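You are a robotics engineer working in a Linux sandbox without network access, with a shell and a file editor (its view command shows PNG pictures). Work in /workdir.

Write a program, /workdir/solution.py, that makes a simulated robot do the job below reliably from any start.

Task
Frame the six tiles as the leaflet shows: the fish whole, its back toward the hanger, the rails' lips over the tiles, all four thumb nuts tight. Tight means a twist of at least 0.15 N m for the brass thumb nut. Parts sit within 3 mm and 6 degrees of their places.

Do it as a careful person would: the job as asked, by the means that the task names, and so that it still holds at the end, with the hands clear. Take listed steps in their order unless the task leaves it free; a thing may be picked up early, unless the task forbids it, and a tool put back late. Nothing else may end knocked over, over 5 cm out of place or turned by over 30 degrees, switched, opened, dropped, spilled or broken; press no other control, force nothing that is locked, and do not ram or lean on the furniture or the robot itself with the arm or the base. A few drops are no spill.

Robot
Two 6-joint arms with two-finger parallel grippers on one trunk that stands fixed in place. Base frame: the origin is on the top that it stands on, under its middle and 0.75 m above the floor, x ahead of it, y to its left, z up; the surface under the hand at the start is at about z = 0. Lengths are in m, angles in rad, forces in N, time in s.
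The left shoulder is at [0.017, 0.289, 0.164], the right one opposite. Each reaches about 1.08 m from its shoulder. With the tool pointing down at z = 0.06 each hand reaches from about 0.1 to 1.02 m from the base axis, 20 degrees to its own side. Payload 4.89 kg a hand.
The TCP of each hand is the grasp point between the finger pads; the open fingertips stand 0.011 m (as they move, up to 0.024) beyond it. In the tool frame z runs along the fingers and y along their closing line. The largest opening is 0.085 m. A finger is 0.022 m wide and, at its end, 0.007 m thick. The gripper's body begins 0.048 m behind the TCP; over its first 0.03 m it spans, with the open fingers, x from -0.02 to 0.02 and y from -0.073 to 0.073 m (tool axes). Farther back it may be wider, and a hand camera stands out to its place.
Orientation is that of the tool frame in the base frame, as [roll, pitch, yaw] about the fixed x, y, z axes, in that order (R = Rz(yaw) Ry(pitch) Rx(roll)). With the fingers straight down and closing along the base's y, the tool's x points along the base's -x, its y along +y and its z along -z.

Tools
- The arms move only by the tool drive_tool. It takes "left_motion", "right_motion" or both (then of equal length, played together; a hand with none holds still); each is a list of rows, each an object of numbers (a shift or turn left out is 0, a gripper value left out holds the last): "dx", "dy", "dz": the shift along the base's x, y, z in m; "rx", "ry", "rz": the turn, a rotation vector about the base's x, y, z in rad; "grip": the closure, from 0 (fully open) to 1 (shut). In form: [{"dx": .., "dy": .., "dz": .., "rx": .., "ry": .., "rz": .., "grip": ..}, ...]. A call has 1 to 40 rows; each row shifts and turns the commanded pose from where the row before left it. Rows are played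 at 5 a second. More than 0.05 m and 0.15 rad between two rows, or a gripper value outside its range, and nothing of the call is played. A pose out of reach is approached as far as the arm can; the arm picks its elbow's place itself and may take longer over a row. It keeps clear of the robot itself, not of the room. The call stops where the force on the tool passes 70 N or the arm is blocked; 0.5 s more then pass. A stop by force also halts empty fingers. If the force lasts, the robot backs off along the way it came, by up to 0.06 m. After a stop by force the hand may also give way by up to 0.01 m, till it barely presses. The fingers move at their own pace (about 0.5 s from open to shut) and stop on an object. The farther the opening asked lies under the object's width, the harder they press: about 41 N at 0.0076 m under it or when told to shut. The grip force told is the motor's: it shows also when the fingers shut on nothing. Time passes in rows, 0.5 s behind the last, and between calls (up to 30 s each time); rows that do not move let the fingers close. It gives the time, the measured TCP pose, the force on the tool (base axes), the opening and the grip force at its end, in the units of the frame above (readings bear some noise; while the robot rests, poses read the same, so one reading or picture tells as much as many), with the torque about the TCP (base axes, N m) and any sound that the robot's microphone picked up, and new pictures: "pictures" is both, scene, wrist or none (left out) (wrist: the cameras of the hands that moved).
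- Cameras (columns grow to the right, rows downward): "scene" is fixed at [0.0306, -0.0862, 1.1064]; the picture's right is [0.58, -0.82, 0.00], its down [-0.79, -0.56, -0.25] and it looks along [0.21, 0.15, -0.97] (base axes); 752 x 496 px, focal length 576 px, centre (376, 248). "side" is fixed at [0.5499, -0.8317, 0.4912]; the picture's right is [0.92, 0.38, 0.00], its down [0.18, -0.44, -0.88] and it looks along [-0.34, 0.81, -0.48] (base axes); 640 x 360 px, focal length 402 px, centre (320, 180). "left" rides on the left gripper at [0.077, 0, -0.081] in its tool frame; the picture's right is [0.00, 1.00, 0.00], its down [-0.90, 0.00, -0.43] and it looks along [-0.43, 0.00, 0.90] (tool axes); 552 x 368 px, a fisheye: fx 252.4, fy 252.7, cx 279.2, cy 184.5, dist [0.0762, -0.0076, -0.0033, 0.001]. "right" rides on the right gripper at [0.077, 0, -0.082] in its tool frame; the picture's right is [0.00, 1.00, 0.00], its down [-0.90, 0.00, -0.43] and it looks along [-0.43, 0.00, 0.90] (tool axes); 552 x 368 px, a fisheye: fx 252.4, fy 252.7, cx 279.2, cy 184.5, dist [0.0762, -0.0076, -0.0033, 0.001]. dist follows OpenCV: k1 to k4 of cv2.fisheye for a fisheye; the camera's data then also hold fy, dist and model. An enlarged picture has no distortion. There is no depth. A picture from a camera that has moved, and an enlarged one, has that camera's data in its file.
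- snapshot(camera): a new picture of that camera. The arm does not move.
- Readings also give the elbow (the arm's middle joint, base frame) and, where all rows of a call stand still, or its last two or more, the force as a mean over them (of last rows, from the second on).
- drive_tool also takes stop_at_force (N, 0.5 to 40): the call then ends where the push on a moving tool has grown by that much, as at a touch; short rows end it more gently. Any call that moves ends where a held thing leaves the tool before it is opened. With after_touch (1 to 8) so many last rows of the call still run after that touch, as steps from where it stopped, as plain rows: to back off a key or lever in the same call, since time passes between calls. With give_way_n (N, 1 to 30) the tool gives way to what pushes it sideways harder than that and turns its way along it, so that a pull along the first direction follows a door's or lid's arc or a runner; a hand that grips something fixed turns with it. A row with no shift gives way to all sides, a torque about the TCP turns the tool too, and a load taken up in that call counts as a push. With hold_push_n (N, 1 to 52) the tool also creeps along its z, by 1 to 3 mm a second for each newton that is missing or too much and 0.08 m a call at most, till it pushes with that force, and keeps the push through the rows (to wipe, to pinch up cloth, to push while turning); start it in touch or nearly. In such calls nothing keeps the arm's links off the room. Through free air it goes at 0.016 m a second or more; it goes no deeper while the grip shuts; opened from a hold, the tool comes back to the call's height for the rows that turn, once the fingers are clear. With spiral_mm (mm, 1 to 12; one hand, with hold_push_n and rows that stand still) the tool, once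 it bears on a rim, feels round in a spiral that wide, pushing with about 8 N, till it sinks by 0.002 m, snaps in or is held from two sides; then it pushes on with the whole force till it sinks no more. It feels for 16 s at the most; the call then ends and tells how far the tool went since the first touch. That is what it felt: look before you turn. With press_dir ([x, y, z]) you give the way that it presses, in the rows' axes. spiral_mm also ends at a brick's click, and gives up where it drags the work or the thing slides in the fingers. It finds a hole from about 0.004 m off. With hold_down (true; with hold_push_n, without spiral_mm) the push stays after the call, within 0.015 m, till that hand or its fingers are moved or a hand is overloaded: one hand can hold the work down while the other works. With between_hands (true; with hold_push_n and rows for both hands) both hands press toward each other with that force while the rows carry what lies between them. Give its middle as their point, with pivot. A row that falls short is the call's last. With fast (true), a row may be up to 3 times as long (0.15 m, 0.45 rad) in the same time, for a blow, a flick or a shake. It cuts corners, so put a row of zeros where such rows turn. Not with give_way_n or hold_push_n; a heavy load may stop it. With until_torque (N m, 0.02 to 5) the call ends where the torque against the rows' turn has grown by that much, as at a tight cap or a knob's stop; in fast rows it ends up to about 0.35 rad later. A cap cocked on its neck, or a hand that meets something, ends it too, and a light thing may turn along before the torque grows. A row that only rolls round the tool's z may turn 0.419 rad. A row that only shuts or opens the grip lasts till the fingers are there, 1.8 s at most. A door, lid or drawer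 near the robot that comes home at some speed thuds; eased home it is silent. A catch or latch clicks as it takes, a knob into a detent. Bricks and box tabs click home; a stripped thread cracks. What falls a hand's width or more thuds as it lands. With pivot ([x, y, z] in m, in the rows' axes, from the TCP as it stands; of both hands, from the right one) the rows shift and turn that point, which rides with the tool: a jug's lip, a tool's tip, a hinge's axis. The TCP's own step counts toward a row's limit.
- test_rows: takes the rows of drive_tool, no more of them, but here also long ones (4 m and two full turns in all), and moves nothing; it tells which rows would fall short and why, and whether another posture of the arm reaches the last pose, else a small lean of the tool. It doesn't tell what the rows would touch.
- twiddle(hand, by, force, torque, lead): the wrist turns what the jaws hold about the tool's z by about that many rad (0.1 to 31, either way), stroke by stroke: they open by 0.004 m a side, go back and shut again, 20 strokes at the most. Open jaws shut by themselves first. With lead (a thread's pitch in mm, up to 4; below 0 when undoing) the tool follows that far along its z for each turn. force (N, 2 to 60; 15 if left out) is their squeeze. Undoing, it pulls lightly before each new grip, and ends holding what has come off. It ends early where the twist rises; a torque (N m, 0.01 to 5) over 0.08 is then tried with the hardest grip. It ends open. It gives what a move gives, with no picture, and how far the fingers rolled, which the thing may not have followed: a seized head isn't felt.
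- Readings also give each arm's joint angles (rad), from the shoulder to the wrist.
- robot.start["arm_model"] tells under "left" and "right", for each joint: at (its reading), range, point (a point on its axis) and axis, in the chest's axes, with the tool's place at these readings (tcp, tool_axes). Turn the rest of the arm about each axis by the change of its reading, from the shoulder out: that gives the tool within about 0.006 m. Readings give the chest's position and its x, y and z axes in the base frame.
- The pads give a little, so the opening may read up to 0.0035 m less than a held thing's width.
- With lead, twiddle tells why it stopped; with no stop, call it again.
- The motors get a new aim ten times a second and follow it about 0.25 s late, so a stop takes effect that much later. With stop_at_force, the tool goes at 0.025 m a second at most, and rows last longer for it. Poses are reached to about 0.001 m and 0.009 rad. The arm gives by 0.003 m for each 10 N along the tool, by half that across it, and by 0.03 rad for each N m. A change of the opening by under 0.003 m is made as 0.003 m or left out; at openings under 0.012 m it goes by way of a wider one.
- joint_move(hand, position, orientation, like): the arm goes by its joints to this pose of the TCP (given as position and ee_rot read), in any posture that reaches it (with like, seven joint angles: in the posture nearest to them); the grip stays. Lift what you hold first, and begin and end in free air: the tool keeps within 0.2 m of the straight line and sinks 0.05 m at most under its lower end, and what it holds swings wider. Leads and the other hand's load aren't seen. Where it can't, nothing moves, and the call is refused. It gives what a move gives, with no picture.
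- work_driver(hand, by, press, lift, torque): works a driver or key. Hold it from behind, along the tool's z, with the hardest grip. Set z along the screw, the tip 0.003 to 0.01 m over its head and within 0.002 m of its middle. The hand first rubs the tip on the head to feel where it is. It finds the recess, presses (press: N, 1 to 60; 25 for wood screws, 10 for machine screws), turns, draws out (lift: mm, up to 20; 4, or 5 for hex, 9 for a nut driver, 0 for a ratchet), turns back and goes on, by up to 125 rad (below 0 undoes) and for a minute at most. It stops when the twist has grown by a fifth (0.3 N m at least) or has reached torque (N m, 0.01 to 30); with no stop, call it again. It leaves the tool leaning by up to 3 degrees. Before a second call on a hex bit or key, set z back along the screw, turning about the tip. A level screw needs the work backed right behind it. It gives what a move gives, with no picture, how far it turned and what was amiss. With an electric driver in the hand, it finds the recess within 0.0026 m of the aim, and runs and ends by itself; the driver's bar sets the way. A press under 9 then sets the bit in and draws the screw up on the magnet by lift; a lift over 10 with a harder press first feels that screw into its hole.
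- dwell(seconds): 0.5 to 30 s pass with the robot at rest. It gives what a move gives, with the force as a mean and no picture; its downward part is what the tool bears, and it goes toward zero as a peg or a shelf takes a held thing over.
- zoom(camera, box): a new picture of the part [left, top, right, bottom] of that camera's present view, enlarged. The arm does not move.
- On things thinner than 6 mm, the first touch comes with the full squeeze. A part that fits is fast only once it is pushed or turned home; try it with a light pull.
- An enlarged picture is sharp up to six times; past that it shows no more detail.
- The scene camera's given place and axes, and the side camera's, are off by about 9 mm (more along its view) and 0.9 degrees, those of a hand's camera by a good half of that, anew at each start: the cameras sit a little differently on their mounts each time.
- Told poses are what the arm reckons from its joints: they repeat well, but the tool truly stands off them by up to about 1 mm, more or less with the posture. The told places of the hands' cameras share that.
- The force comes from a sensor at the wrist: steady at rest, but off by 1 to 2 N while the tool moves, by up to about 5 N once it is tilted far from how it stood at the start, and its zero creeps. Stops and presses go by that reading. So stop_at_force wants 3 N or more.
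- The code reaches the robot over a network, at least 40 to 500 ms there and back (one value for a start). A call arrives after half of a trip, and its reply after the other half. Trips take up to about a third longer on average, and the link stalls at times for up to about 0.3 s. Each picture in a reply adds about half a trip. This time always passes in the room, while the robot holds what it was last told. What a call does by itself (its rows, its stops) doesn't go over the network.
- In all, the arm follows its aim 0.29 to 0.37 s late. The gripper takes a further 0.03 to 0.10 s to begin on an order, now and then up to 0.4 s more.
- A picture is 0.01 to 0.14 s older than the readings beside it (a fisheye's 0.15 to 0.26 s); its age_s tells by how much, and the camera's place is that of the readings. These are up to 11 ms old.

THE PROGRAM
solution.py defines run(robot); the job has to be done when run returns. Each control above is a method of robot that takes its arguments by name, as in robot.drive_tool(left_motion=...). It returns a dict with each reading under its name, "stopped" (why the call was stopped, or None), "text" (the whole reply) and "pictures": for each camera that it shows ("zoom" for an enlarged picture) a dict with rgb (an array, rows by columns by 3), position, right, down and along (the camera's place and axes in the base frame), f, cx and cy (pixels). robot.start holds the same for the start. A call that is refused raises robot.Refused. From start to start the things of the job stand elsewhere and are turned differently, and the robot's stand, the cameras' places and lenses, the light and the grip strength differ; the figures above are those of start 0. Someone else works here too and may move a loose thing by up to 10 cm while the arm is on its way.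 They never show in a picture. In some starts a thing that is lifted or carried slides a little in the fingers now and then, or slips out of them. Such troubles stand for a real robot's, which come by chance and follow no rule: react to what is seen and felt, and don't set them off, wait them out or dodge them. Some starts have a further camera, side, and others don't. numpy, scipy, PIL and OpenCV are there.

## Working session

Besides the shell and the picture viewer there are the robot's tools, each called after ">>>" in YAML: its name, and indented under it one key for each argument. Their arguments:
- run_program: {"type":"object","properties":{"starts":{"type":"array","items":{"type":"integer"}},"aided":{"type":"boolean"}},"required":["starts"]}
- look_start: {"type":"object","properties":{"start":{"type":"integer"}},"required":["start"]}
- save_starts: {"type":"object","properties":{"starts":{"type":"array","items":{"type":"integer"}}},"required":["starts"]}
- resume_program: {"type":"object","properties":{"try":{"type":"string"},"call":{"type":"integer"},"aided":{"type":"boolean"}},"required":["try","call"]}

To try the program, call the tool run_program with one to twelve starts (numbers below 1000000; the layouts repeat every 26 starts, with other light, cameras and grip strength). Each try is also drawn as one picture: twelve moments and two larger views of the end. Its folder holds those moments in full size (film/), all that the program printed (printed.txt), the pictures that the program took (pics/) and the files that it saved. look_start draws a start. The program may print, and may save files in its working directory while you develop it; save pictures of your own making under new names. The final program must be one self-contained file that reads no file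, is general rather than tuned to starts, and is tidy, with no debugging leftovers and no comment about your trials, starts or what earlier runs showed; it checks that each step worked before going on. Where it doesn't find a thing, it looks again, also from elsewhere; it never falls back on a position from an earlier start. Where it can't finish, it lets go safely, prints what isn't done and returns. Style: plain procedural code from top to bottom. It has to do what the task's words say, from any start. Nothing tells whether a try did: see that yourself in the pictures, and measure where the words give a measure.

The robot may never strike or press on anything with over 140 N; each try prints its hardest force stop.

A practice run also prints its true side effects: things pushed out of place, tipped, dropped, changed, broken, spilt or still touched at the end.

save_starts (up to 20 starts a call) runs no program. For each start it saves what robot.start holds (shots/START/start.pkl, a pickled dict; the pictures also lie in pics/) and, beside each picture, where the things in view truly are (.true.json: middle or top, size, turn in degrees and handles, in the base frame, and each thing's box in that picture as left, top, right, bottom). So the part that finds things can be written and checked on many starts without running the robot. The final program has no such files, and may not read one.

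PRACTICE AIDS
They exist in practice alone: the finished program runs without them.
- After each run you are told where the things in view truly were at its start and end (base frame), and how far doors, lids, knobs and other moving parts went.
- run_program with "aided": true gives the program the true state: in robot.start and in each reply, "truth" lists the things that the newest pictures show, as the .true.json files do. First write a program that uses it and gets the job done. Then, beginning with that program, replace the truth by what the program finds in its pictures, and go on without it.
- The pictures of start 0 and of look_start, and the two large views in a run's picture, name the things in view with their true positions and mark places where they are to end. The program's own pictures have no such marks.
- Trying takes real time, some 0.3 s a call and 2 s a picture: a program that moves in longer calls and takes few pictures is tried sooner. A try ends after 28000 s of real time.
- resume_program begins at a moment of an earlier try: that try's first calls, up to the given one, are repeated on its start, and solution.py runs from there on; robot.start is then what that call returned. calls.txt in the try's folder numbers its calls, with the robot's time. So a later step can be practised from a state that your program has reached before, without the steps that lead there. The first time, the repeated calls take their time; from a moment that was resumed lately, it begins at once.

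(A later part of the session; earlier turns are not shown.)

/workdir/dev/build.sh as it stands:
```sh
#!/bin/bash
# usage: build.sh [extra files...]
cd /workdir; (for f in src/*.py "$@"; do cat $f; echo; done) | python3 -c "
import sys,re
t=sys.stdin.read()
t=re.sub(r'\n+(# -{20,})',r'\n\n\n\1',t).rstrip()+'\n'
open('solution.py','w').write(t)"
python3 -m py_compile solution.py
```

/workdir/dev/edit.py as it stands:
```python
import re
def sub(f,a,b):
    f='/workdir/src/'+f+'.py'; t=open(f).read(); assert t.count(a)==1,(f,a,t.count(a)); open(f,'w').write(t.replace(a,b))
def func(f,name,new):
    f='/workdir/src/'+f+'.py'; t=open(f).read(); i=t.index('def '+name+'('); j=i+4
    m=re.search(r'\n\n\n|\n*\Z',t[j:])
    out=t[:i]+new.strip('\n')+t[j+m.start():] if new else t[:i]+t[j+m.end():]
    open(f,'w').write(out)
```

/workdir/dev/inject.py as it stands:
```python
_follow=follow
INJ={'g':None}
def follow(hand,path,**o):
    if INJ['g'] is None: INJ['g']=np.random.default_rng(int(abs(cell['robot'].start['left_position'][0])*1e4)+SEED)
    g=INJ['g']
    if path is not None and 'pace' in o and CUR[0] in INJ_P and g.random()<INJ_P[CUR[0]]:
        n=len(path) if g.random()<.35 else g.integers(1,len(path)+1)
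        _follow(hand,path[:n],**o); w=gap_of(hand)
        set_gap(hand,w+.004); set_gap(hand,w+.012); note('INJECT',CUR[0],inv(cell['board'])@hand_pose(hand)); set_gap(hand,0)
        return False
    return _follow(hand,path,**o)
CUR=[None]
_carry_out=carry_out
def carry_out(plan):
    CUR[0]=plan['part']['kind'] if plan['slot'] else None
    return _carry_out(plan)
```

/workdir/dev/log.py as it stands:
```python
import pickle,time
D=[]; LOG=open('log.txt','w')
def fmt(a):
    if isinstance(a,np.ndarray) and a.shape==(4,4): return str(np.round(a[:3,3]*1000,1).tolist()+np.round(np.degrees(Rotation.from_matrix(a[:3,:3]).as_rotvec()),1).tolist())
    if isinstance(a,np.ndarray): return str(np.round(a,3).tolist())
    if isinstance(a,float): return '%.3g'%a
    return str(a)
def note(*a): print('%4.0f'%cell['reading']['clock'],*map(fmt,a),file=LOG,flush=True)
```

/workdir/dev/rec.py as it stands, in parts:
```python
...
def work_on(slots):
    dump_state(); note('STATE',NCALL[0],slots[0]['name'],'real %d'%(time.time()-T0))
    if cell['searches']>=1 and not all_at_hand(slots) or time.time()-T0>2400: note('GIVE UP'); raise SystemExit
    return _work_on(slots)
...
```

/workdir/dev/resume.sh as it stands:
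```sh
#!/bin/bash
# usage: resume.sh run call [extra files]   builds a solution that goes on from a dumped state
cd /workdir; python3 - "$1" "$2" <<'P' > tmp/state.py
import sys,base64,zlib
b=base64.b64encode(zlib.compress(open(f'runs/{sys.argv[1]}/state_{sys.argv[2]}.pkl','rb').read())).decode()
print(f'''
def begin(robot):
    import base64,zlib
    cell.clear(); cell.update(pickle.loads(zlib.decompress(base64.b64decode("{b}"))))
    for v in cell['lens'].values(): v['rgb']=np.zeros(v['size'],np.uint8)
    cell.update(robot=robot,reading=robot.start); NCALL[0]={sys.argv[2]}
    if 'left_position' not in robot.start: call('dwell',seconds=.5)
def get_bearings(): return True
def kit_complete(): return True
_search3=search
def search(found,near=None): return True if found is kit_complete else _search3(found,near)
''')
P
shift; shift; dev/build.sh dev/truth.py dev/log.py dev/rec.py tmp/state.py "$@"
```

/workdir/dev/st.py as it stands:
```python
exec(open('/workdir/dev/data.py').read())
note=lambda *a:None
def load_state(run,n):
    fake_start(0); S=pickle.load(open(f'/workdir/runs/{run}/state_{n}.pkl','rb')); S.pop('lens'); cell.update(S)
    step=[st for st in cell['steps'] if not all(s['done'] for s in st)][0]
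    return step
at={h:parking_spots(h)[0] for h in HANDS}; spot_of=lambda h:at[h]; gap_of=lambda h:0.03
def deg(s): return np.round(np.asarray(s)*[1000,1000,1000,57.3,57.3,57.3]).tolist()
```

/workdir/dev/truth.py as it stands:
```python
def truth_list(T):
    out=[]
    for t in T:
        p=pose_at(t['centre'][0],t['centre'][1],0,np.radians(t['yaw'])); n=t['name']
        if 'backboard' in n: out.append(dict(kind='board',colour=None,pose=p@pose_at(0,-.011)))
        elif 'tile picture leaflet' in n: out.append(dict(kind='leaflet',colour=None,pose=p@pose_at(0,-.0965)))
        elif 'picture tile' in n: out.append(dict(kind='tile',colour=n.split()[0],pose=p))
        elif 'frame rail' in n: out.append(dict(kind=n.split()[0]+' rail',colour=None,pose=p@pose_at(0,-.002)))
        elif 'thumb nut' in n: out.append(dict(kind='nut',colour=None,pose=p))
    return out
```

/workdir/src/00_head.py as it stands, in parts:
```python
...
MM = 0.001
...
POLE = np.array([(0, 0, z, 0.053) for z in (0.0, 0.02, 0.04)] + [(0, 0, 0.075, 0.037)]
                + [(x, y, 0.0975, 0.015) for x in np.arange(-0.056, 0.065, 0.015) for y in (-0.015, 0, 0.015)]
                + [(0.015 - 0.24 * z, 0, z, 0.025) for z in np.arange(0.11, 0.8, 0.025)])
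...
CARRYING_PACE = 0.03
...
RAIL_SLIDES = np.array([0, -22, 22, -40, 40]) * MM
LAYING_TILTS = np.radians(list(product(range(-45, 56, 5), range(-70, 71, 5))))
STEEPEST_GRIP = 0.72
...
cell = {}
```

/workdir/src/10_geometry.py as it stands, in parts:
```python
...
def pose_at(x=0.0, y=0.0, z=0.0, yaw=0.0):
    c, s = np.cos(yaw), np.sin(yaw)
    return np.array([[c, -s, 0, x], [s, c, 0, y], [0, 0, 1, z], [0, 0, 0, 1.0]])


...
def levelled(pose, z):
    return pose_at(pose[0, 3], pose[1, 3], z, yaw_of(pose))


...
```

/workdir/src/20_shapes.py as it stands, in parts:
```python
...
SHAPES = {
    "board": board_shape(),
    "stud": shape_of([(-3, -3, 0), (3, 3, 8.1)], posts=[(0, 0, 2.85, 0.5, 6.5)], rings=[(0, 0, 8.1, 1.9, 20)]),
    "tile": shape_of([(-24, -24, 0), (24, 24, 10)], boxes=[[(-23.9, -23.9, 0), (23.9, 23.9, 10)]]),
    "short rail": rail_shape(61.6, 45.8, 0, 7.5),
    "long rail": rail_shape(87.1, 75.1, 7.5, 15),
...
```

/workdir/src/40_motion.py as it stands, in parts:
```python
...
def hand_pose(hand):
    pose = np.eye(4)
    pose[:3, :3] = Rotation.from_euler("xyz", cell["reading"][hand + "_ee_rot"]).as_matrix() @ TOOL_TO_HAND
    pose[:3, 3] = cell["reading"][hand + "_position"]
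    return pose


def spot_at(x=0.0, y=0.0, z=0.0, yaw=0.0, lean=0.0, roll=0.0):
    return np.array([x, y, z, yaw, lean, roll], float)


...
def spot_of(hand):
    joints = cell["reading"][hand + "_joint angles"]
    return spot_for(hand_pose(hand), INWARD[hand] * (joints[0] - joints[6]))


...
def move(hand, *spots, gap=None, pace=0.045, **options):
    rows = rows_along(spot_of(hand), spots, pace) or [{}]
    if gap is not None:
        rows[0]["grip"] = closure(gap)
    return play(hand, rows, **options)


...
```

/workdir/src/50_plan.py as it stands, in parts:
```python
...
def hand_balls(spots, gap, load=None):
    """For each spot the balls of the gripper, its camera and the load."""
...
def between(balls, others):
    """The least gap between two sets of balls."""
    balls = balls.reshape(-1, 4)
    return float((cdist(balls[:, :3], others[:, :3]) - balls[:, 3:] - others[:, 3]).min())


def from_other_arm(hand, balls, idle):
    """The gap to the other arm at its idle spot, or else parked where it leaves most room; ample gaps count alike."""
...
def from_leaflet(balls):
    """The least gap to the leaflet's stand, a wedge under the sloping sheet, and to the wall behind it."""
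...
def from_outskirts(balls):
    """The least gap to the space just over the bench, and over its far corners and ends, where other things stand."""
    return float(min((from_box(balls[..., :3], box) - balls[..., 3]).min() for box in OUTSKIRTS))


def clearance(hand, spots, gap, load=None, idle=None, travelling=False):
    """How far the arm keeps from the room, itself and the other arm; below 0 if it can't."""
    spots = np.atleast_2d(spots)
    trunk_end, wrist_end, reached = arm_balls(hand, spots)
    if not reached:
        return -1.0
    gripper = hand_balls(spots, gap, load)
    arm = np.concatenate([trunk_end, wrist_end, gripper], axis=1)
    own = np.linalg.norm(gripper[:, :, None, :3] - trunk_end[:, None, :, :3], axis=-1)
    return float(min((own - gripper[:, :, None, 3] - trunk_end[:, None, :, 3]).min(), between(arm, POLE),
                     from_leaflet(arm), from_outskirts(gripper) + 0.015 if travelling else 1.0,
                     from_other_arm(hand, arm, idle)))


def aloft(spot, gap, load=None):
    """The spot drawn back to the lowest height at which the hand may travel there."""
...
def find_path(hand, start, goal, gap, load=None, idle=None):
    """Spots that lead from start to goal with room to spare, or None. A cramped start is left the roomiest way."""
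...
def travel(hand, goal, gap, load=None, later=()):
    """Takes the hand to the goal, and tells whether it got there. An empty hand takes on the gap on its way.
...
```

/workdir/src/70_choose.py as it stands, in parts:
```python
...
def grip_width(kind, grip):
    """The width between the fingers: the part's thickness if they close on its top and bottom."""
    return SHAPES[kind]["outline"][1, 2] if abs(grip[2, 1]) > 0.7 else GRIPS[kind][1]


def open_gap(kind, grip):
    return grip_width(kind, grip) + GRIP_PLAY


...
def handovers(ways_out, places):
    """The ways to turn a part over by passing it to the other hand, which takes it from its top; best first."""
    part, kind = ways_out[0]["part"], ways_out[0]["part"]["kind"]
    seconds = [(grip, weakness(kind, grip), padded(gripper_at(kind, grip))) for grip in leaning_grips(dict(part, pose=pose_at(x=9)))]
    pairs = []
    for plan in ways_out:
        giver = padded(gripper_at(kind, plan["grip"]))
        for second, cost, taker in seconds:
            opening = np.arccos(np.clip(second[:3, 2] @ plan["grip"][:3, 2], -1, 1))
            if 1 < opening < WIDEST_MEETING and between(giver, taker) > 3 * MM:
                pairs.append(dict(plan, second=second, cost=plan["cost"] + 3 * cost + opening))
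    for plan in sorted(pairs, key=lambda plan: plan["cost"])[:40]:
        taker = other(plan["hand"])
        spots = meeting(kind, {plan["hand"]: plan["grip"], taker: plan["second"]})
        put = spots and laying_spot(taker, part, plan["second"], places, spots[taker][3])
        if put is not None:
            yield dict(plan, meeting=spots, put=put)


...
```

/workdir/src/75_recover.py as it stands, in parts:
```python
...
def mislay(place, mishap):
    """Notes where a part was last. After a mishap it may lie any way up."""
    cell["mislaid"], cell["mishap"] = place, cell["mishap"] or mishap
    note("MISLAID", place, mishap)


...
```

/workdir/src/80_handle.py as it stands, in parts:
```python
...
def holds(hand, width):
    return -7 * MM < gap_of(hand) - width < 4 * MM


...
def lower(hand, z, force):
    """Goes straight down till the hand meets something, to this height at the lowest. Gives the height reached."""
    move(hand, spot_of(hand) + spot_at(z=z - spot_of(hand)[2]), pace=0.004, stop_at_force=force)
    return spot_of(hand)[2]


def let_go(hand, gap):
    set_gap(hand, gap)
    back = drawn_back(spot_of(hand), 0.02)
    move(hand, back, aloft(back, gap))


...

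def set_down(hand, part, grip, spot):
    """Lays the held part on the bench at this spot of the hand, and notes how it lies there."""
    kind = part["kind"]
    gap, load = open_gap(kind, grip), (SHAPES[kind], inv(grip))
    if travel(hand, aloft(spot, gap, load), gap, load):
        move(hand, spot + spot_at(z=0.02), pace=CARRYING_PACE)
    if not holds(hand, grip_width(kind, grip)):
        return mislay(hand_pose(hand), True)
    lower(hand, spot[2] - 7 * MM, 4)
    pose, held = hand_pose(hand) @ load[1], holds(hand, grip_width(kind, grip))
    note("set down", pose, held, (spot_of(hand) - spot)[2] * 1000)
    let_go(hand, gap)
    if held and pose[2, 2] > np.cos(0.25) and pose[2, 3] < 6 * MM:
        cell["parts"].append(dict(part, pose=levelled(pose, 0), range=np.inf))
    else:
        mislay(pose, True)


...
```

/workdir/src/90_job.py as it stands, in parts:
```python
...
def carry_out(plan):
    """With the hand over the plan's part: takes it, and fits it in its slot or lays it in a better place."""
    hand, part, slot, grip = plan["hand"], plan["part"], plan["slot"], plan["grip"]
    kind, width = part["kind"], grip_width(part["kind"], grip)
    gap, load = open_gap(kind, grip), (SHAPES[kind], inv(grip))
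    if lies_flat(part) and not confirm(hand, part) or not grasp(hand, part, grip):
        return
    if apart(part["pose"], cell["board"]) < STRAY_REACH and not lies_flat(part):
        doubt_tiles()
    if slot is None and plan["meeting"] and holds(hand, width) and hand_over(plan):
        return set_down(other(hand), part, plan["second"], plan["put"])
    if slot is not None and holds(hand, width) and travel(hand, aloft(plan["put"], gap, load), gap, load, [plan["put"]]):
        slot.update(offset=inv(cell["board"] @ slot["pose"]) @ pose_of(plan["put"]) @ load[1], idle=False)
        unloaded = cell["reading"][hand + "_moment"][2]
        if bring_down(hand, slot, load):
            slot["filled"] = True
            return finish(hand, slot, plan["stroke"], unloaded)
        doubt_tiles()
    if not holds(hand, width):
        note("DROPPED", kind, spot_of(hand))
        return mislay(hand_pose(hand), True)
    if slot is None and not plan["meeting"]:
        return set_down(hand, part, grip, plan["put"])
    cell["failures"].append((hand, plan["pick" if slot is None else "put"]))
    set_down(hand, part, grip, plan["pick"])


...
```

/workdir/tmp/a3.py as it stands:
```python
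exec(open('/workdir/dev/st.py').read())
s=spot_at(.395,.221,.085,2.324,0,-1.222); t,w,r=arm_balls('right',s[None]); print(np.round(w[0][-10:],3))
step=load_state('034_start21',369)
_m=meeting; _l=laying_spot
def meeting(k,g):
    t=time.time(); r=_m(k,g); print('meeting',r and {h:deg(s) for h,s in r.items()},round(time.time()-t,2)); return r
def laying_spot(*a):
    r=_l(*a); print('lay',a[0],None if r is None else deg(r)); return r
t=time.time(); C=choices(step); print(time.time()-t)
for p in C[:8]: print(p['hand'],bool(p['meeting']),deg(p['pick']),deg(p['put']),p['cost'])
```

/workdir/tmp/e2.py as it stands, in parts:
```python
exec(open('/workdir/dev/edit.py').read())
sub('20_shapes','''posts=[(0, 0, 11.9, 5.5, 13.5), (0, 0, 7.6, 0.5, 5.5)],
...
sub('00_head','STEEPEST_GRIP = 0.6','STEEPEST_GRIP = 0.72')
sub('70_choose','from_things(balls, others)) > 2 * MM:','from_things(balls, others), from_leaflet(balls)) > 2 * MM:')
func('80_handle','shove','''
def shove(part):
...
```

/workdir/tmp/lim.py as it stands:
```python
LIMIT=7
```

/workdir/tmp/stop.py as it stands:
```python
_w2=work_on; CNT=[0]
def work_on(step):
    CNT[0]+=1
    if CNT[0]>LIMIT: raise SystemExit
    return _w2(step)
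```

```bash
cd /workdir; cat > tmp/e3.py <<'EOF'
exec(open('/workdir/dev/edit.py').read())
sub('70_choose','pose_at(x=9)','pose_at(x=-9)')
sub('50_plan','''    return float(min((own - gripper[:, :, None, 3] - trunk_end[:, None, :, 3]).min(), between(arm, POLE),
                     from_leaflet(arm), from_outskirts(gripper) + 0.015 if travelling else 1.0,
                     from_other_arm(hand, arm, idle)))''','''    return float(min((own - gripper[:, :, None, 3] - trunk_end[:, None, :, 3]).min(), between(arm, POLE),
                     from_leaflet(arm), from_outskirts(wrist_end), from_outskirts(gripper) + 0.015 if travelling else 1.0,
                     from_other_arm(hand, arm, idle)))''')
EOF
python3 tmp/e3.py; cat >> tmp/a3.py <<'EOF'
p=[p for p in C if not p['meeting'] and p['hand']=='left'][0]; k='long rail'; L=(SHAPES[k],inv(p['grip'])); g=open_gap(k,p['grip'])
a,b=aloft(p['pick'],g,L),aloft(p['put'],g,L); print(deg(a),deg(b),[clearance('left',x,g,L,at['right'],True) for x in (a,b)],[from_outskirts(hand_balls(x[None],g,L)) for x in (a,b)])
print(find_path('left',a,b,g,L,at['right']))
EOF
OMP_NUM_THREADS=1 python3 tmp/a3.py | cut -c1-200 | tail -40
```

```text
[[ 3.84105810e-01  2.31880030e-01  8.50000000e-02  1.22434220e-02
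  -1.17701009e-19 -3.50372716e-02]
 [ 3.87397177e-01  2.34208916e-01  8.50000000e-02 -6.62540917e-02
  -1.11506219e-19 -7.91229218e-02]
 [ 3.90688544e-01  2.36537802e-01  8.50000000e-02 -1.44751605e-01
  -1.05311429e-19 -1.23208572e-01]
 [ 3.93979912e-01  2.38866688e-01  8.50000000e-02 -2.23249119e-01
  -9.91166394e-20 -1.67294222e-01]
 [ 3.97271279e-01  2.41195574e-01  8.50000000e-02 -3.01746633e-01
  -9.29218494e-20 -2.11379873e-01]
 [ 4.00562646e-01  2.43524460e-01  8.50000000e-02 -3.80244146e-01
  -8.67270595e-20 -2.55465523e-01]
 [ 4.03854013e-01  2.45853346e-01  8.50000000e-02 -4.58741660e-01
  -8.05322695e-20 -2.99551173e-01]
 [ 4.07145380e-01  2.48182232e-01  8.50000000e-02 -5.37239173e-01
  -7.43374795e-20 -3.43636823e-01]
 [ 4.10436747e-01  2.50511118e-01  8.50000000e-02 -6.15736687e-01
  -6.81426896e-20 -3.87722473e-01]
 [ 4.13728115e-01  2.52840004e-01  8.50000000e-02 -6.94234201e-01
  -6.19478996e-20 -4.31808124e-01]
 [ 4.17019482e-01  2.55168890e-01  8.50000000e-02 -7.72731714e-01
  -5.57531097e-20 -4.75893774e-01]
 [ 4.20310849e-01  2.57497776e-01  8.50000000e-02 -8.51229228e-01
  -4.95583197e-20 -5.19979424e-01]
 [ 4.23602216e-01  2.59826663e-01  8.50000000e-02 -9.29726742e-01
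  -4.33635297e-20 -5.64065074e-01]
 [ 4.26893583e-01  2.62155549e-01  8.50000000e-02 -1.00822426e+00
  -3.71687398e-20 -6.08150725e-01]
 [ 4.30184950e-01  2.64484435e-01  8.50000000e-02 -1.08672177e+00
  -3.09739498e-20 -6.52236375e-01]
 [ 4.33476318e-01  2.66813321e-01  8.50000000e-02 -1.16521928e+00
  -2.47791598e-20 -6.96322025e-01]
 [ 4.36767685e-01  2.69142207e-01  8.50000000e-02 -1.24371680e+00
  -1.85843699e-20 -7.40407675e-01]
 [ 4.40059052e-01  2.71471093e-01  8.50000000e-02 -1.32221431e+00
  -1.23895799e-20 -7.84493326e-01]
 [ 4.43350419e-01  2.73799979e-01  8.50000000e-02 -1.40071182e+00
  -6.19478996e-21 -8.28578976e-01]
 [ 4.46641786e-01  2.76128865e-01  8.50000000e-02 -1.47920934e+00
   0.00000000e+00 -8.72664626e-01]]
```

```bash
cd /workdir; OMP_NUM_THREADS=1 python3 tmp/a3.py | cut -c1-200 | grep -v "e-\|^ *\[ \|^  " | tail -40; sed -n 366,400p runs/034_start21/calls.txt | cut -c1-100
```

```text
[[ 0.332 -0.047  0.074  0.043]
lay left [391.0, 271.0, 34.0, -85.0, -0.0, -50.0]
lay left [391.0, 271.0, 34.0, 95.0, -0.0, 50.0]
lay right [369.0, 269.0, 34.0, 95.0, -0.0, -50.0]
lay right [369.0, 269.0, 34.0, -85.0, -0.0, 50.0]
lay left [391.0, 273.0, 37.0, -72.0, -5.0, -55.0]
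lay left [391.0, 273.0, 37.0, 108.0, 5.0, 55.0]
lay right None
lay right None
lay left [351.0, 192.0, 37.0, -7.0, 5.0, -55.0]
lay right None
lay right None
lay left [389.0, 293.0, 34.0, -85.0, -0.0, -50.0]
meeting {'left': [300.0, -142.0, 196.0, -90.0, -40.0, -0.0], 'right': [298.0, -178.0, 174.0, 90.0, -40.0, 0.0]} 0.0
lay left [383.0, 257.0, 26.0, -85.0, 50.0, 0.0]
meeting {'left': [300.0, -142.0, 174.0, -90.0, -40.0, -0.0], 'right': [298.0, -178.0, 196.0, 90.0, -40.0, 0.0]} 0.0
lay left [381.0, 279.0, 26.0, -85.0, 50.0, 0.0]
meeting {'left': [298.0, -142.0, 174.0, -90.0, -40.0, 0.0], 'right': [300.0, -178.0, 196.0, 90.0, -40.0, -0.0]} 0.0
lay right [334.0, 179.0, 26.0, 5.0, 50.0, 0.0]
1.4191250801086426
right True [389.0, 231.0, 27.0, 185.0, 50.0, -1.0] [383.0, 257.0, 26.0, -85.0, 50.0, 0.0] 0.8034481925870025
right True [367.0, 229.0, 27.0, 185.0, 50.0, -1.0] [381.0, 279.0, 26.0, -85.0, 50.0, 0.0] 0.8034481925870057
left True [372.0, 229.0, 27.0, 6.0, 50.0, 1.0] [334.0, 179.0, 26.0, 5.0, 50.0, 0.0] 0.8057414003905798
left False [381.0, 230.0, 30.0, 5.0, -0.0, 1.0] [391.0, 271.0, 34.0, -85.0, -0.0, -50.0] 7.065965871387141
left False [381.0, 230.0, 30.0, -175.0, 0.0, -1.0] [391.0, 271.0, 34.0, 95.0, -0.0, 50.0] 7.065965871387141
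right False [381.0, 230.0, 30.0, 5.0, -0.0, 1.0] [369.0, 269.0, 34.0, 95.0, -0.0, -50.0] 7.065965871387141
right False [381.0, 230.0, 30.0, 185.0, 0.0, -1.0] [369.0, 269.0, 34.0, -85.0, -0.0, 50.0] 7.065965871387141
left False [378.0, 230.0, 30.0, 5.0, -15.0, 1.0] [391.0, 273.0, 37.0, -72.0, -5.0, -55.0] 7.376386839229768
[381.0, 230.0, 85.0, 5.0, -0.0, 1.0] [447.0, 276.0, 85.0, -85.0, 0.0, -50.0] [0.02137756603212258, 0.021028988710517983] [0.00637756603212258, 0.006816278219648784]
366 619.7 s zoom
367 622.9 s drive_tool
368 624.2 s dwell
369 624.5 s zoom
370 630.5 s drive_tool
371 631.6 s drive_tool
372 633.7 s drive_tool
373 635.0 s drive_tool
374 636.9 s drive_tool
375 638.0 s drive_tool
376 642.1 s drive_tool
377 643.4 s drive_tool
378 644.7 s drive_tool
379 650.5 s drive_tool
380 651.8 s dwell
381 652.0 s zoom
382 661.5 s drive_tool
383 662.9 s drive_tool
384 664.1 s dwell
385 664.4 s zoom
386 668.9 s drive_tool
387 670.1 s dwell
388 670.4 s zoom
389 673.6 s drive_tool
390 674.9 s dwell
391 675.2 s zoom
392 682.6 s drive_tool
393 683.9 s dwell
394 684.2 s zoom
395 692.8 s drive_tool
396 693.9 s drive_tool
397 695.0 s drive_tool
398 696.1 s drive_tool
399 698.2 s drive_tool
400 699.5 s drive_tool
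```

```bash
cd /workdir; cat > tmp/e4.py <<'EOF'
exec(open('/workdir/dev/edit.py').read())
sub('00_head','range(-70, 71, 5)','range(-55, 56, 5)')
func('80_handle','set_down','''
def set_down(hand, part, grip, *spots):
    """Lays the held part on the bench at the first of these spots that the hand gets to, and notes how it lies there."""
    kind = part["kind"]
    gap, load = open_gap(kind, grip), (SHAPES[kind], inv(grip))
    for spot in spots:
        there = travel(hand, aloft(spot, gap, load), gap, load) and not move(hand, spot + spot_at(z=0.02), pace=CARRYING_PACE)
        if not holds(hand, grip_width(kind, grip)):
            return mislay(hand_pose(hand), True)
        if there:
            break
        cell["failures"].append((hand, spot))
    lower(hand, spots[-1][2] - 0.02 if not there else spot[2] - 7 * MM, 4)
    pose, held = hand_pose(hand) @ load[1], holds(hand, grip_width(kind, grip))
    note("set down", pose, held, (spot_of(hand) - spot)[2] * 1000)
    let_go(hand, gap)
    if held and pose[2, 2] > np.cos(0.25) and pose[2, 3] < 6 * MM:
        cell["parts"].append(dict(part, pose=levelled(pose, 0), range=np.inf))
    else:
        mislay(pose, True)
'''.replace('spots[-1][2] - 0.02 if not there else spot[2] - 7 * MM','spot[2] - 7 * MM'))
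sub('90_job','return set_down(hand, part, grip, plan["put"])','return set_down(hand, part, grip, plan["put"], plan["pick"])')
EOF
python3 tmp/e4.py; echo "LIMIT=5" > tmp/lim.py; dev/resume.sh 033_start21 316 tmp/stop.py tmp/lim.py
```

```text
(no output)
```

>>> resume_program:
  try: "033_start21"
  call: 316
  aided: true

```text
start 21: the program ran to its end; ended at 801 s after 143 calls; force stops 0; side effects: none; picture: runs/035_start21/film.png
truly, at the start (base frame, m): picture backboard middle [0.343, 0.028, 0.019], turned -173.0 degrees; blue picture tile middle [0.093, 0.152, 0.005], turned -95.0 degrees; pink picture tile middle [0.206, 0.258, 0.005], turned 160.0 degrees; yellow picture tile middle [0.295, 0.314, 0.005], turned -152.0 degrees; green picture tile middle [0.545, 0.23, 0.005], turned 169.0 degrees; purple picture tile middle [0.294, 0.395, 0.005], turned 128.0 degrees; orange picture tile middle [0.358, 0.218, 0.005], turned -13.0 degrees; short frame rail middle [0.231, -0.173, 0.008], turned -159.0 degrees; long frame rail middle [0.484, 0.027, 0.008], turned -89.0 degrees; short frame rail middle [0.059, -0.198, 0.008], turned 10.0 degrees; long frame rail middle [0.399, -0.183, 0.008], turned 76.0 degrees; brass thumb nut middle [0.286, -0.316, 0.007], turned -108.0 degrees; brass thumb nut middle [0.352, -0.344, 0.007], turned -131.0 degrees; brass thumb nut middle [0.281, -0.439, 0.007], turned 6.0 degrees; brass thumb nut middle [0.425, -0.348, 0.007], turned -107.0 degrees; tile picture leaflet middle [0.619, -0.03, 0.133], turned -90.0 degrees
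truly, at the end (base frame, m): picture backboard middle [0.342, 0.026, 0.019], turned -173.0 degrees; blue picture tile middle [0.394, 0.018, 0.019], turned -173.0 degrees; pink picture tile middle [0.344, 0.011, 0.019], turned -173.0 degrees; yellow picture tile middle [0.293, 0.004, 0.019], turned -172.0 degrees; green picture tile middle [0.388, 0.069, 0.019], turned -172.0 degrees; purple picture tile middle [0.337, 0.062, 0.019], turned -173.0 degrees; orange picture tile middle [0.287, 0.056, 0.019], turned -173.0 degrees; short frame rail middle [0.256, 0.026, 0.022], turned -83.0 degrees; long frame rail middle [0.333, 0.096, 0.022], turned -173.0 degrees; short frame rail middle [0.425, 0.047, 0.022], turned 97.0 degrees; long frame rail middle [0.348, -0.022, 0.022], turned 7.0 degrees; brass thumb nut middle [0.286, -0.316, 0.007], turned -108.0 degrees; brass thumb nut middle [0.262, -0.035, 0.036], turned 57.0 degrees; brass thumb nut middle [0.281, -0.439, 0.007], turned 6.0 degrees; brass thumb nut middle [0.43, -0.198, 0.007], turned -110.0 degrees; tile picture leaflet middle [0.619, -0.03, 0.133], turned -90.0 degrees
gave up
```

```bash
cd /workdir; cut -c1-200 runs/035_start21/log.txt | grep -v " board \| load "
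```

```text
 503 STATE 316 long rail at the back real 1
 503 plan handover left [0.501, -0.025, 0.032, -0.936, 0.645, 0.888] [0.337, 0.178, 0.026, 3.141, 0.873, 0.0] 0.303 None
 516 close on left [0.206, -0.051, -0.022, -2.803, 2.963, -3.923] 0.0224 41.4
 539 close on right [-0.156, -0.083, 0.194, -3.788, -0.982, -0.031] 0.0264 42
 539 handed over True [-0.8, 1.3, -1.1] [-0.16, -0.15, 0.18]
 562 set down [351.0, 180.3, -1.6, 0.6, -0.4, -179.9] True -1.66
 564 STATE 339 long rail at the back real 30
 564 plan long rail at the belly right [0.351, 0.178, 0.033, 3.144, -0.0, 0.0] [0.334, 0.098, 0.047, 3.259, -0.0, 0.0] 1 0
 568 confirm long rail None 0.455 [-0.2, 0.2, 0.3, -0.0, 0.1, 0.3]
 573 close on right [-0.355, -0.036, 0.406, -0.185, 0.0, -1.593] 0.0261 41.8
 583 rail at [-0.345, 0.573, 9.745, -0.215, 2.0, -1.593] [-1.3, -1.1, -1.3] [0.09, -0.16, 0.03]
 585 rail at [-0.445, 0.973, 0.545, 1.785, -0.0, 3.593] [-0.4, -4.9, 3.2] [0.0, 0.01, 0.07]
 590 slot long rail at the belly [-0.3, -0.4, 0.5, -0.1, 0.5, -0.0] 0.824
 590 STATE 359 long rail at the back real 45
 590 plan long rail at the back right [0.398, -0.183, 0.033, 1.328, -0.0, 0.0] [0.349, -0.019, 0.047, 0.121, -0.0, 0.0] 1 0
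 596 confirm long rail None 0.649 [0.0, -1.5, 0.4, 0.0, 0.1, -0.1]
 601 close on right [0.504, 0.216, -0.494, 1.248, 1.0, -1.593] 0.0261 41.5
 611 rail at [-0.065, -0.175, 13.974, -2.635, 2.0, -3.593] [-0.4, -1.4, -1.3] [0.19, -0.04, -0.02]
 618 rubbed [-0.165, 0.625, 0.374, -2.635, 2.0, 1.593] [-2.4, 1.0, 4.2] [0.25, -0.1, 0.0]
 620 rail at [-0.065, -0.175, 0.374, -2.635, 0.0, 3.593] [-2.8, -0.7, 7.1] [0.43, -0.07, 0.03]
 624 slot long rail at the back [1.0, 0.5, -0.0, -0.3, 0.4, 0.3] 0.844
 624 STATE 380 thumb nut 1 real 68
 624 plan thumb nut 1 right [0.353, -0.344, 0.029, 0.349, -0.0, 0.0] [0.263, -0.034, 0.058, 0.467, -0.0, 0.0] 1 2.44
 630 confirm nut None 0.969 [0.5, -0.6, 0.1, 0.0, 0.0, -0.0]
 636 close on right [0.205, -0.012, -0.704, -3.473, 0.0, -3.593] 0.0241 42
 643 stud fit [0.6, 0.1, -0.0, -0.0, -0.0, 0.0] 1
 650 touch 0 4 7.73
 653 touch 0 0 7.13
 659 touch 1.4 0 7.43
 663 touch -1.4 0 5.63
 777 run down 40.8 True [0.1, -0.5, -7.2, 17.0, 1.0, -4.185]
 782 tight [0.14, 0.17, 0.23, 0.26] -0.01
 785 slot thumb nut 1 [-0.3, -1.2, -0.5, -0.1, -0.5, -0.0] 0.809
 785 STATE 451 thumb nut 1 real 201
 785 plan thumb nut 4 right [0.426, -0.348, 0.029, 0.349, -0.0, 0.0] [0.435, -0.013, 0.058, 0.479, -0.0, 0.0] 1 2.44
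 791 confirm nut None 0.976 [0.3, 0.9, 0.0, -0.0, 0.0, -0.0]
 796 close on right [-0.152, 0.183, -0.004, 3.527, 1.0, 3.593] 0.0238 41.5
 800 STOP stopped in row 11 (right hand): the held thing left the tool; the commanded pose is now the measured one
 800 DROPPED nut [0.431, -0.158, 0.084, 0.423, -0.002, 0.006]
 800 MISLAID [431.4, -158.1, 84.3, 0.3, -0.0, 24.2] True
```

```bash
cd /workdir; echo "SEED=1; INJ_P={'tile':.35,'short rail':.4,'long rail':.4,'nut':.3}" > tmp/inj.py; sed -i 's/time.time()-T0>2400/time.time()-T0>3600/' dev/rec.py; dev/build.sh dev/truth.py dev/log.py dev/rec.py dev/inject.py tmp/inj.py
```

```text
(no output)
```

>>> run_program:
  starts: [27,28,30,32,34,39]
  aided: true

```text
start 27: the program ran to its end; ended at 1318 s after 718 calls; force stops 0; side effects: none; picture: runs/036_start27/film.png
truly, at the start (base frame, m): picture backboard middle [0.301, 0.058, 0.019], turned -90.0 degrees; blue picture tile middle [0.279, 0.28, 0.005], turned 92.0 degrees; pink picture tile middle [0.277, 0.4, 0.005], turned 23.0 degrees; yellow picture tile middle [0.272, 0.508, 0.005], turned 177.0 degrees; green picture tile middle [0.162, 0.26, 0.005], turned -5.0 degrees; purple picture tile middle [0.301, 0.208, 0.005], turned 91.0 degrees; orange picture tile middle [0.366, 0.307, 0.005], turned -48.0 degrees; short frame rail middle [0.318, -0.113, 0.008], turned 162.0 degrees; long frame rail middle [0.459, 0.15, 0.008], turned -91.0 degrees; short frame rail middle [0.406, -0.268, 0.008], turned 107.0 degrees; long frame rail middle [0.433, -0.08, 0.008], turned 90.0 degrees; brass thumb nut middle [0.245, -0.209, 0.007], turned -4.0 degrees; brass thumb nut middle [0.13, -0.164, 0.007], turned 30.0 degrees; brass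 thumb nut middle [0.49, -0.002, 0.007], turned 49.0 degrees; brass thumb nut middle [0.185, -0.172, 0.007], turned 21.0 degrees; tile picture leaflet middle [0.628, 0.09, 0.133], turned -89.0 degrees
truly, at the end (base frame, m): picture backboard middle [0.301, 0.057, 0.019], turned -90.0 degrees; blue picture tile middle [0.315, 0.107, 0.019], turned -90.0 degrees; pink picture tile middle [0.315, 0.056, 0.019], turned -90.0 degrees; yellow picture tile middle [0.316, 0.006, 0.019], turned -91.0 degrees; green picture tile middle [0.266, 0.107, 0.019], turned -90.0 degrees; purple picture tile middle [0.265, 0.057, 0.019], turned -91.0 degrees; orange picture tile middle [0.265, 0.006, 0.019], turned -90.0 degrees; short frame rail middle [0.291, 0.142, 0.022], turned 180.0 degrees; long frame rail middle [0.459, 0.15, 0.008], turned -91.0 degrees; short frame rail middle [0.29, -0.028, 0.022], turned 0.0 degrees; long frame rail middle [0.379, -0.18, 0.008], turned 90.0 degrees; brass thumb nut middle [0.245, -0.209, 0.007], turned -4.0 degrees; brass thumb nut middle [0.13, -0.164, 0.007], turned 30.0 degrees; brass thumb nut middle [0.49, -0.002, 0.007], turned 49.0 degrees; brass thumb nut middle [0.185, -0.172, 0.007], turned 21.0 degrees; plaster mould leaflet middle [0.409, -0.82, 0.133], turned -90.0 degrees
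Not done: long rail at the back, long rail at the belly, thumb nut 1, thumb nut 2, thumb nut 3, thumb nut 4

start 28: the program ran to its end; ended at 2463 s after 1445 calls; force stops 2, the hardest at 70 N; side effects: none; picture: runs/036_start28/film.png
truly, at the start (base frame, m): picture backboard middle [0.234, -0.012, 0.019], turned -178.0 degrees; blue picture tile middle [0.268, 0.237, 0.005], turned -103.0 degrees; pink picture tile middle [0.178, 0.163, 0.005], turned 42.0 degrees; yellow picture tile middle [0.1, 0.265, 0.005], turned -66.0 degrees; green picture tile middle [0.448, 0.271, 0.005], turned -13.0 degrees; purple picture tile middle [0.337, 0.163, 0.005], turned -85.0 degrees; orange picture tile middle [0.257, 0.327, 0.005], turned -172.0 degrees; short frame rail middle [0.075, -0.219, 0.008], turned 168.0 degrees; long frame rail middle [0.454, 0.047, 0.008], turned -67.0 degrees; short frame rail middle [0.375, -0.298, 0.008], turned 178.0 degrees; long frame rail middle [0.411, -0.194, 0.008], turned -17.0 degrees; brass thumb nut middle [0.288, -0.374, 0.007], turned -95.0 degrees; brass thumb nut middle [0.192, -0.167, 0.007], turned -110.0 degrees; brass thumb nut middle [0.374, -0.1, 0.007], turned -146.0 degrees; brass thumb nut middle [0.373, -0.422, 0.007], turned 84.0 degrees; tile picture leaflet middle [0.619, -0.03, 0.133], turned -90.0 degrees
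truly, at the end (base frame, m): picture backboard middle [0.285, 0.145, 0.019], turned -177.0 degrees; blue picture tile middle [0.338, 0.134, 0.019], turned -177.0 degrees; pink picture tile middle [0.286, 0.132, 0.019], turned -177.0 degrees; yellow picture tile middle [0.235, 0.129, 0.019], turned -178.0 degrees; green picture tile middle [0.336, 0.186, 0.019], turned -177.0 degrees; purple picture tile middle [0.284, 0.184, 0.019], turned -177.0 degrees; orange picture tile middle [0.232, 0.181, 0.019], turned -178.0 degrees; short frame rail middle [0.199, 0.153, 0.022], turned -87.0 degrees; long frame rail middle [0.288, 0.096, 0.021], turned 3.0 degrees; short frame rail middle [0.37, 0.161, 0.022], turned 93.0 degrees; long frame rail middle [0.282, 0.217, 0.022], turned -177.0 degrees; brass thumb nut middle [0.288, -0.374, 0.007], turned -95.0 degrees; brass thumb nut middle [0.2, 0.091, 0.036], turned -132.0 degrees; brass thumb nut middle [0.374, 0.099, 0.036], turned -141.0 degrees; brass thumb nut middle [0.429, 0.057, 0.012], turned -77.0 degrees; steel spindle middle [0.233, 0.639, 0.041], turned 90.0 degrees
Not done: thumb nut 2, thumb nut 3

start 30: the program ran to its end; ended at 7565 s after 3558 calls; force stops 0; side effects: none; picture: runs/036_start30/film.png
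truly, at the start (base frame, m): picture backboard middle [0.266, 0.02, 0.019], turned -90.0 degrees; blue picture tile middle [0.019, 0.213, 0.005], turned 136.0 degrees; pink picture tile middle [0.089, 0.054, 0.005], turned -165.0 degrees; yellow picture tile middle [0.329, 0.255, 0.005], turned 156.0 degrees; green picture tile middle [0.249, 0.434, 0.005], turned 44.0 degrees; purple picture tile middle [0.19, 0.269, 0.005], turned 58.0 degrees; orange picture tile middle [0.464, 0.299, 0.005], turned -150.0 degrees; short frame rail middle [-0.015, -0.192, 0.008], turned -64.0 degrees; long frame rail middle [0.291, 0.161, 0.008], turned 177.0 degrees; short frame rail middle [0.119, -0.129, 0.008], turned 0.0 degrees; long frame rail middle [0.413, -0.045, 0.008], turned 108.0 degrees; brass thumb nut middle [0.133, -0.03, 0.007], turned 109.0 degrees; brass thumb nut middle [0.196, -0.384, 0.007], turned -162.0 degrees; brass thumb nut middle [0.27, -0.352, 0.007], turned -158.0 degrees; brass thumb nut middle [0.311, -0.245, 0.007], turned 63.0 degrees; tile picture leaflet middle [0.576, -0.002, 0.133], turned -89.0 degrees
truly, at the end (base frame, m): picture backboard middle [0.266, 0.02, 0.019], turned -90.0 degrees; blue picture tile middle [0.281, 0.071, 0.019], turned -90.0 degrees; pink picture tile middle [0.28, 0.02, 0.019], turned -90.0 degrees; yellow picture tile middle [0.281, -0.03, 0.019], turned -90.0 degrees; green picture tile middle [0.229, 0.07, 0.019], turned -90.0 degrees; purple picture tile middle [0.23, 0.02, 0.019], turned -90.0 degrees; orange picture tile middle [0.23, -0.03, 0.019], turned -90.0 degrees; short frame rail middle [0.227, 0.238, 0.008], turned 172.0 degrees; long frame rail middle [0.291, 0.161, 0.008], turned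 176.0 degrees; short frame rail middle [0.256, -0.066, 0.022], turned 0.0 degrees; long frame rail middle [0.413, -0.045, 0.008], turned 108.0 degrees; brass thumb nut middle [0.133, -0.03, 0.007], turned 109.0 degrees; brass thumb nut middle [0.196, -0.384, 0.007], turned -162.0 degrees; brass thumb nut middle [0.27, -0.352, 0.007], turned -158.0 degrees; brass thumb nut middle [0.311, -0.245, 0.007], turned 63.0 degrees; plaster mould leaflet middle [0.359, -0.87, 0.133], turned -90.0 degrees
gave up

start 32: the program ran to its end; ended at 1836 s after 1034 calls; force stops 1, the hardest at 70 N; side effects: none; picture: runs/036_start32/film.png
truly, at the start (base frame, m): picture backboard middle [0.315, 0.028, 0.019], turned -96.0 degrees; blue picture tile middle [0.202, 0.2, 0.005], turned -31.0 degrees; pink picture tile middle [0.119, 0.008, 0.005], turned -133.0 degrees; yellow picture tile middle [0.278, 0.287, 0.005], turned -11.0 degrees; green picture tile middle [0.332, 0.391, 0.005], turned -47.0 degrees; purple picture tile middle [0.424, -0.144, 0.005], turned 151.0 degrees; orange picture tile middle [0.135, -0.113, 0.005], turned 57.0 degrees; short frame rail middle [0.263, -0.464, 0.008], turned -83.0 degrees; long frame rail middle [0.47, 0.263, 0.008], turned 18.0 degrees; short frame rail middle [0.204, -0.294, 0.008], turned -9.0 degrees; long frame rail middle [0.443, -0.43, 0.008], turned -97.0 degrees; brass thumb nut middle [0.317, -0.483, 0.007], turned -7.0 degrees; brass thumb nut middle [0.543, -0.29, 0.007], turned -90.0 degrees; brass thumb nut middle [0.375, -0.337, 0.007], turned 131.0 degrees; brass thumb nut middle [0.166, -0.215, 0.007], turned -123.0 degrees; tile picture leaflet middle [0.614, -0.017, 0.133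], turned -91.0 degrees
truly, at the end (base frame, m): picture backboard middle [0.322, 0.079, 0.019], turned -95.0 degrees; blue picture tile middle [0.34, 0.129, 0.019], turned -95.0 degrees; pink picture tile middle [0.336, 0.079, 0.019], turned -95.0 degrees; yellow picture tile middle [0.331, 0.027, 0.019], turned -95.0 degrees; green picture tile middle [0.289, 0.133, 0.019], turned -96.0 degrees; purple picture tile middle [0.285, 0.083, 0.019], turned -95.0 degrees; orange picture tile middle [0.28, 0.031, 0.019], turned -95.0 degrees; short frame rail middle [0.317, 0.166, 0.022], turned 175.0 degrees; long frame rail middle [0.37, 0.075, 0.021], turned 84.0 degrees; short frame rail middle [0.303, -0.005, 0.022], turned -5.0 degrees; long frame rail middle [0.251, 0.086, 0.021], turned -95.0 degrees; brass thumb nut middle [0.364, -0.012, 0.036], turned 162.0 degrees; brass thumb nut middle [0.257, 0.173, 0.036], turned -104.0 degrees; brass thumb nut middle [0.38, 0.162, 0.036], turned 140.0 degrees; brass thumb nut middle [0.241, -0.001, 0.036], turned -163.0 degrees; steel spindle middle [0.233, 0.639, 0.041], turned 90.0 degrees
The frame is finished.

start 34: the program ran to its end; ended at 2163 s after 1159 calls; force stops 0; side effects: none; picture: runs/036_start34/film.png
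truly, at the start (base frame, m): picture backboard middle [0.197, -0.162, 0.019], turned -145.0 degrees; blue picture tile middle [0.432, 0.23, 0.005], turned -6.0 degrees; pink picture tile middle [0.205, 0.043, 0.005], turned 97.0 degrees; yellow picture tile middle [0.142, 0.263, 0.005], turned -113.0 degrees; green picture tile middle [0.301, 0.3, 0.005], turned 82.0 degrees; purple picture tile middle [0.365, 0.032, 0.005], turned -20.0 degrees; orange picture tile middle [0.281, 0.043, 0.005], turned -143.0 degrees; short frame rail middle [0.485, -0.226, 0.008], turned -82.0 degrees; long frame rail middle [0.456, 0.001, 0.008], turned 85.0 degrees; short frame rail middle [0.33, -0.424, 0.008], turned 4.0 degrees; long frame rail middle [0.433, -0.28, 0.008], turned 90.0 degrees; brass thumb nut middle [0.506, -0.472, 0.007], turned -18.0 degrees; brass thumb nut middle [0.226, -0.39, 0.007], turned -106.0 degrees; brass thumb nut middle [0.366, -0.141, 0.007], turned -66.0 degrees; brass thumb nut middle [0.364, -0.265, 0.007], turned 106.0 degrees; tile picture leaflet middle [0.625, -0.134, 0.133], turned -90.0 degrees
truly, at the end (base frame, m): picture backboard middle [0.196, -0.163, 0.019], turned -145.0 degrees; blue picture tile middle [0.246, -0.144, 0.019], turned -145.0 degrees; pink picture tile middle [0.205, -0.174, 0.019], turned -144.0 degrees; yellow picture tile middle [0.163, -0.204, 0.019], turned -144.0 degrees; green picture tile middle [0.216, -0.104, 0.019], turned -145.0 degrees; purple picture tile middle [0.175, -0.133, 0.019], turned -145.0 degrees; orange picture tile middle [0.134, -0.163, 0.019], turned -145.0 degrees; short frame rail middle [0.12, -0.204, 0.022], turned -55.0 degrees; long frame rail middle [0.224, -0.203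, 0.021], turned 35.0 degrees; short frame rail middle [0.259, -0.105, 0.022], turned 126.0 degrees; long frame rail middle [0.155, -0.105, 0.021], turned -145.0 degrees; brass thumb nut middle [0.225, -0.053, 0.036], turned -68.0 degrees; brass thumb nut middle [0.083, -0.154, 0.036], turned -132.0 degrees; brass thumb nut middle [0.297, -0.154, 0.036], turned -37.0 degrees; brass thumb nut middle [0.154, -0.255, 0.036], turned 84.0 degrees; small turntable leaflet middle [0.428, 0.76, 0.133], turned -90.0 degrees
The frame is finished.

start 39: the program ran to its end; ended at 1405 s after 825 calls; force stops 0; side effects: none; picture: runs/036_start39/film.png
truly, at the start (base frame, m): picture backboard middle [0.316, 0.02, 0.019], turned -90.0 degrees; blue picture tile middle [0.319, 0.228, 0.005], turned -111.0 degrees; pink picture tile middle [0.206, 0.375, 0.005], turned -151.0 degrees; yellow picture tile middle [0.099, -0.026, 0.005], turned 79.0 degrees; green picture tile middle [0.435, 0.358, 0.005], turned -148.0 degrees; purple picture tile middle [0.332, 0.345, 0.005], turned 5.0 degrees; orange picture tile middle [0.141, 0.136, 0.005], turned -150.0 degrees; short frame rail middle [0.303, -0.171, 0.008], turned 33.0 degrees; long frame rail middle [0.484, 0.11, 0.008], turned -91.0 degrees; short frame rail middle [0.158, -0.144, 0.008], turned 83.0 degrees; long frame rail middle [0.455, -0.311, 0.008], turned 87.0 degrees; brass thumb nut middle [0.398, -0.303, 0.007], turned -136.0 degrees; brass thumb nut middle [0.335, -0.382, 0.007], turned 133.0 degrees; brass thumb nut middle [0.406, -0.179, 0.007], turned -158.0 degrees; brass thumb nut middle [0.172, -0.291, 0.007], turned 123.0 degrees; tile picture leaflet middle [0.617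, 0.004, 0.133], turned -91.0 degrees
truly, at the end (base frame, m): picture backboard middle [0.314, 0.022, 0.019], turned -91.0 degrees; blue picture tile middle [0.329, 0.072, 0.019], turned -91.0 degrees; pink picture tile middle [0.328, 0.021, 0.019], turned -91.0 degrees; yellow picture tile middle [0.329, -0.029, 0.019], turned -91.0 degrees; green picture tile middle [0.279, 0.073, 0.019], turned -91.0 degrees; purple picture tile middle [0.278, 0.022, 0.019], turned -91.0 degrees; orange picture tile middle [0.277, -0.029, 0.019], turned -91.0 degrees; short frame rail middle [0.302, -0.064, 0.022], turned -1.0 degrees; long frame rail middle [0.243, 0.023, 0.021], turned -91.0 degrees; short frame rail middle [0.305, 0.107, 0.022], turned 180.0 degrees; long frame rail middle [0.364, 0.021, 0.021], turned 89.0 degrees; brass thumb nut middle [0.241, -0.065, 0.036], turned -146.0 degrees; brass thumb nut middle [0.366, 0.108, 0.036], turned 124.0 degrees; brass thumb nut middle [0.364, -0.066, 0.036], turned 166.0 degrees; brass thumb nut middle [0.243, 0.11, 0.036], turned 120.0 degrees; steel spindle middle [0.233, 0.689, 0.041], turned 90.0 degrees
The frame is finished.
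```

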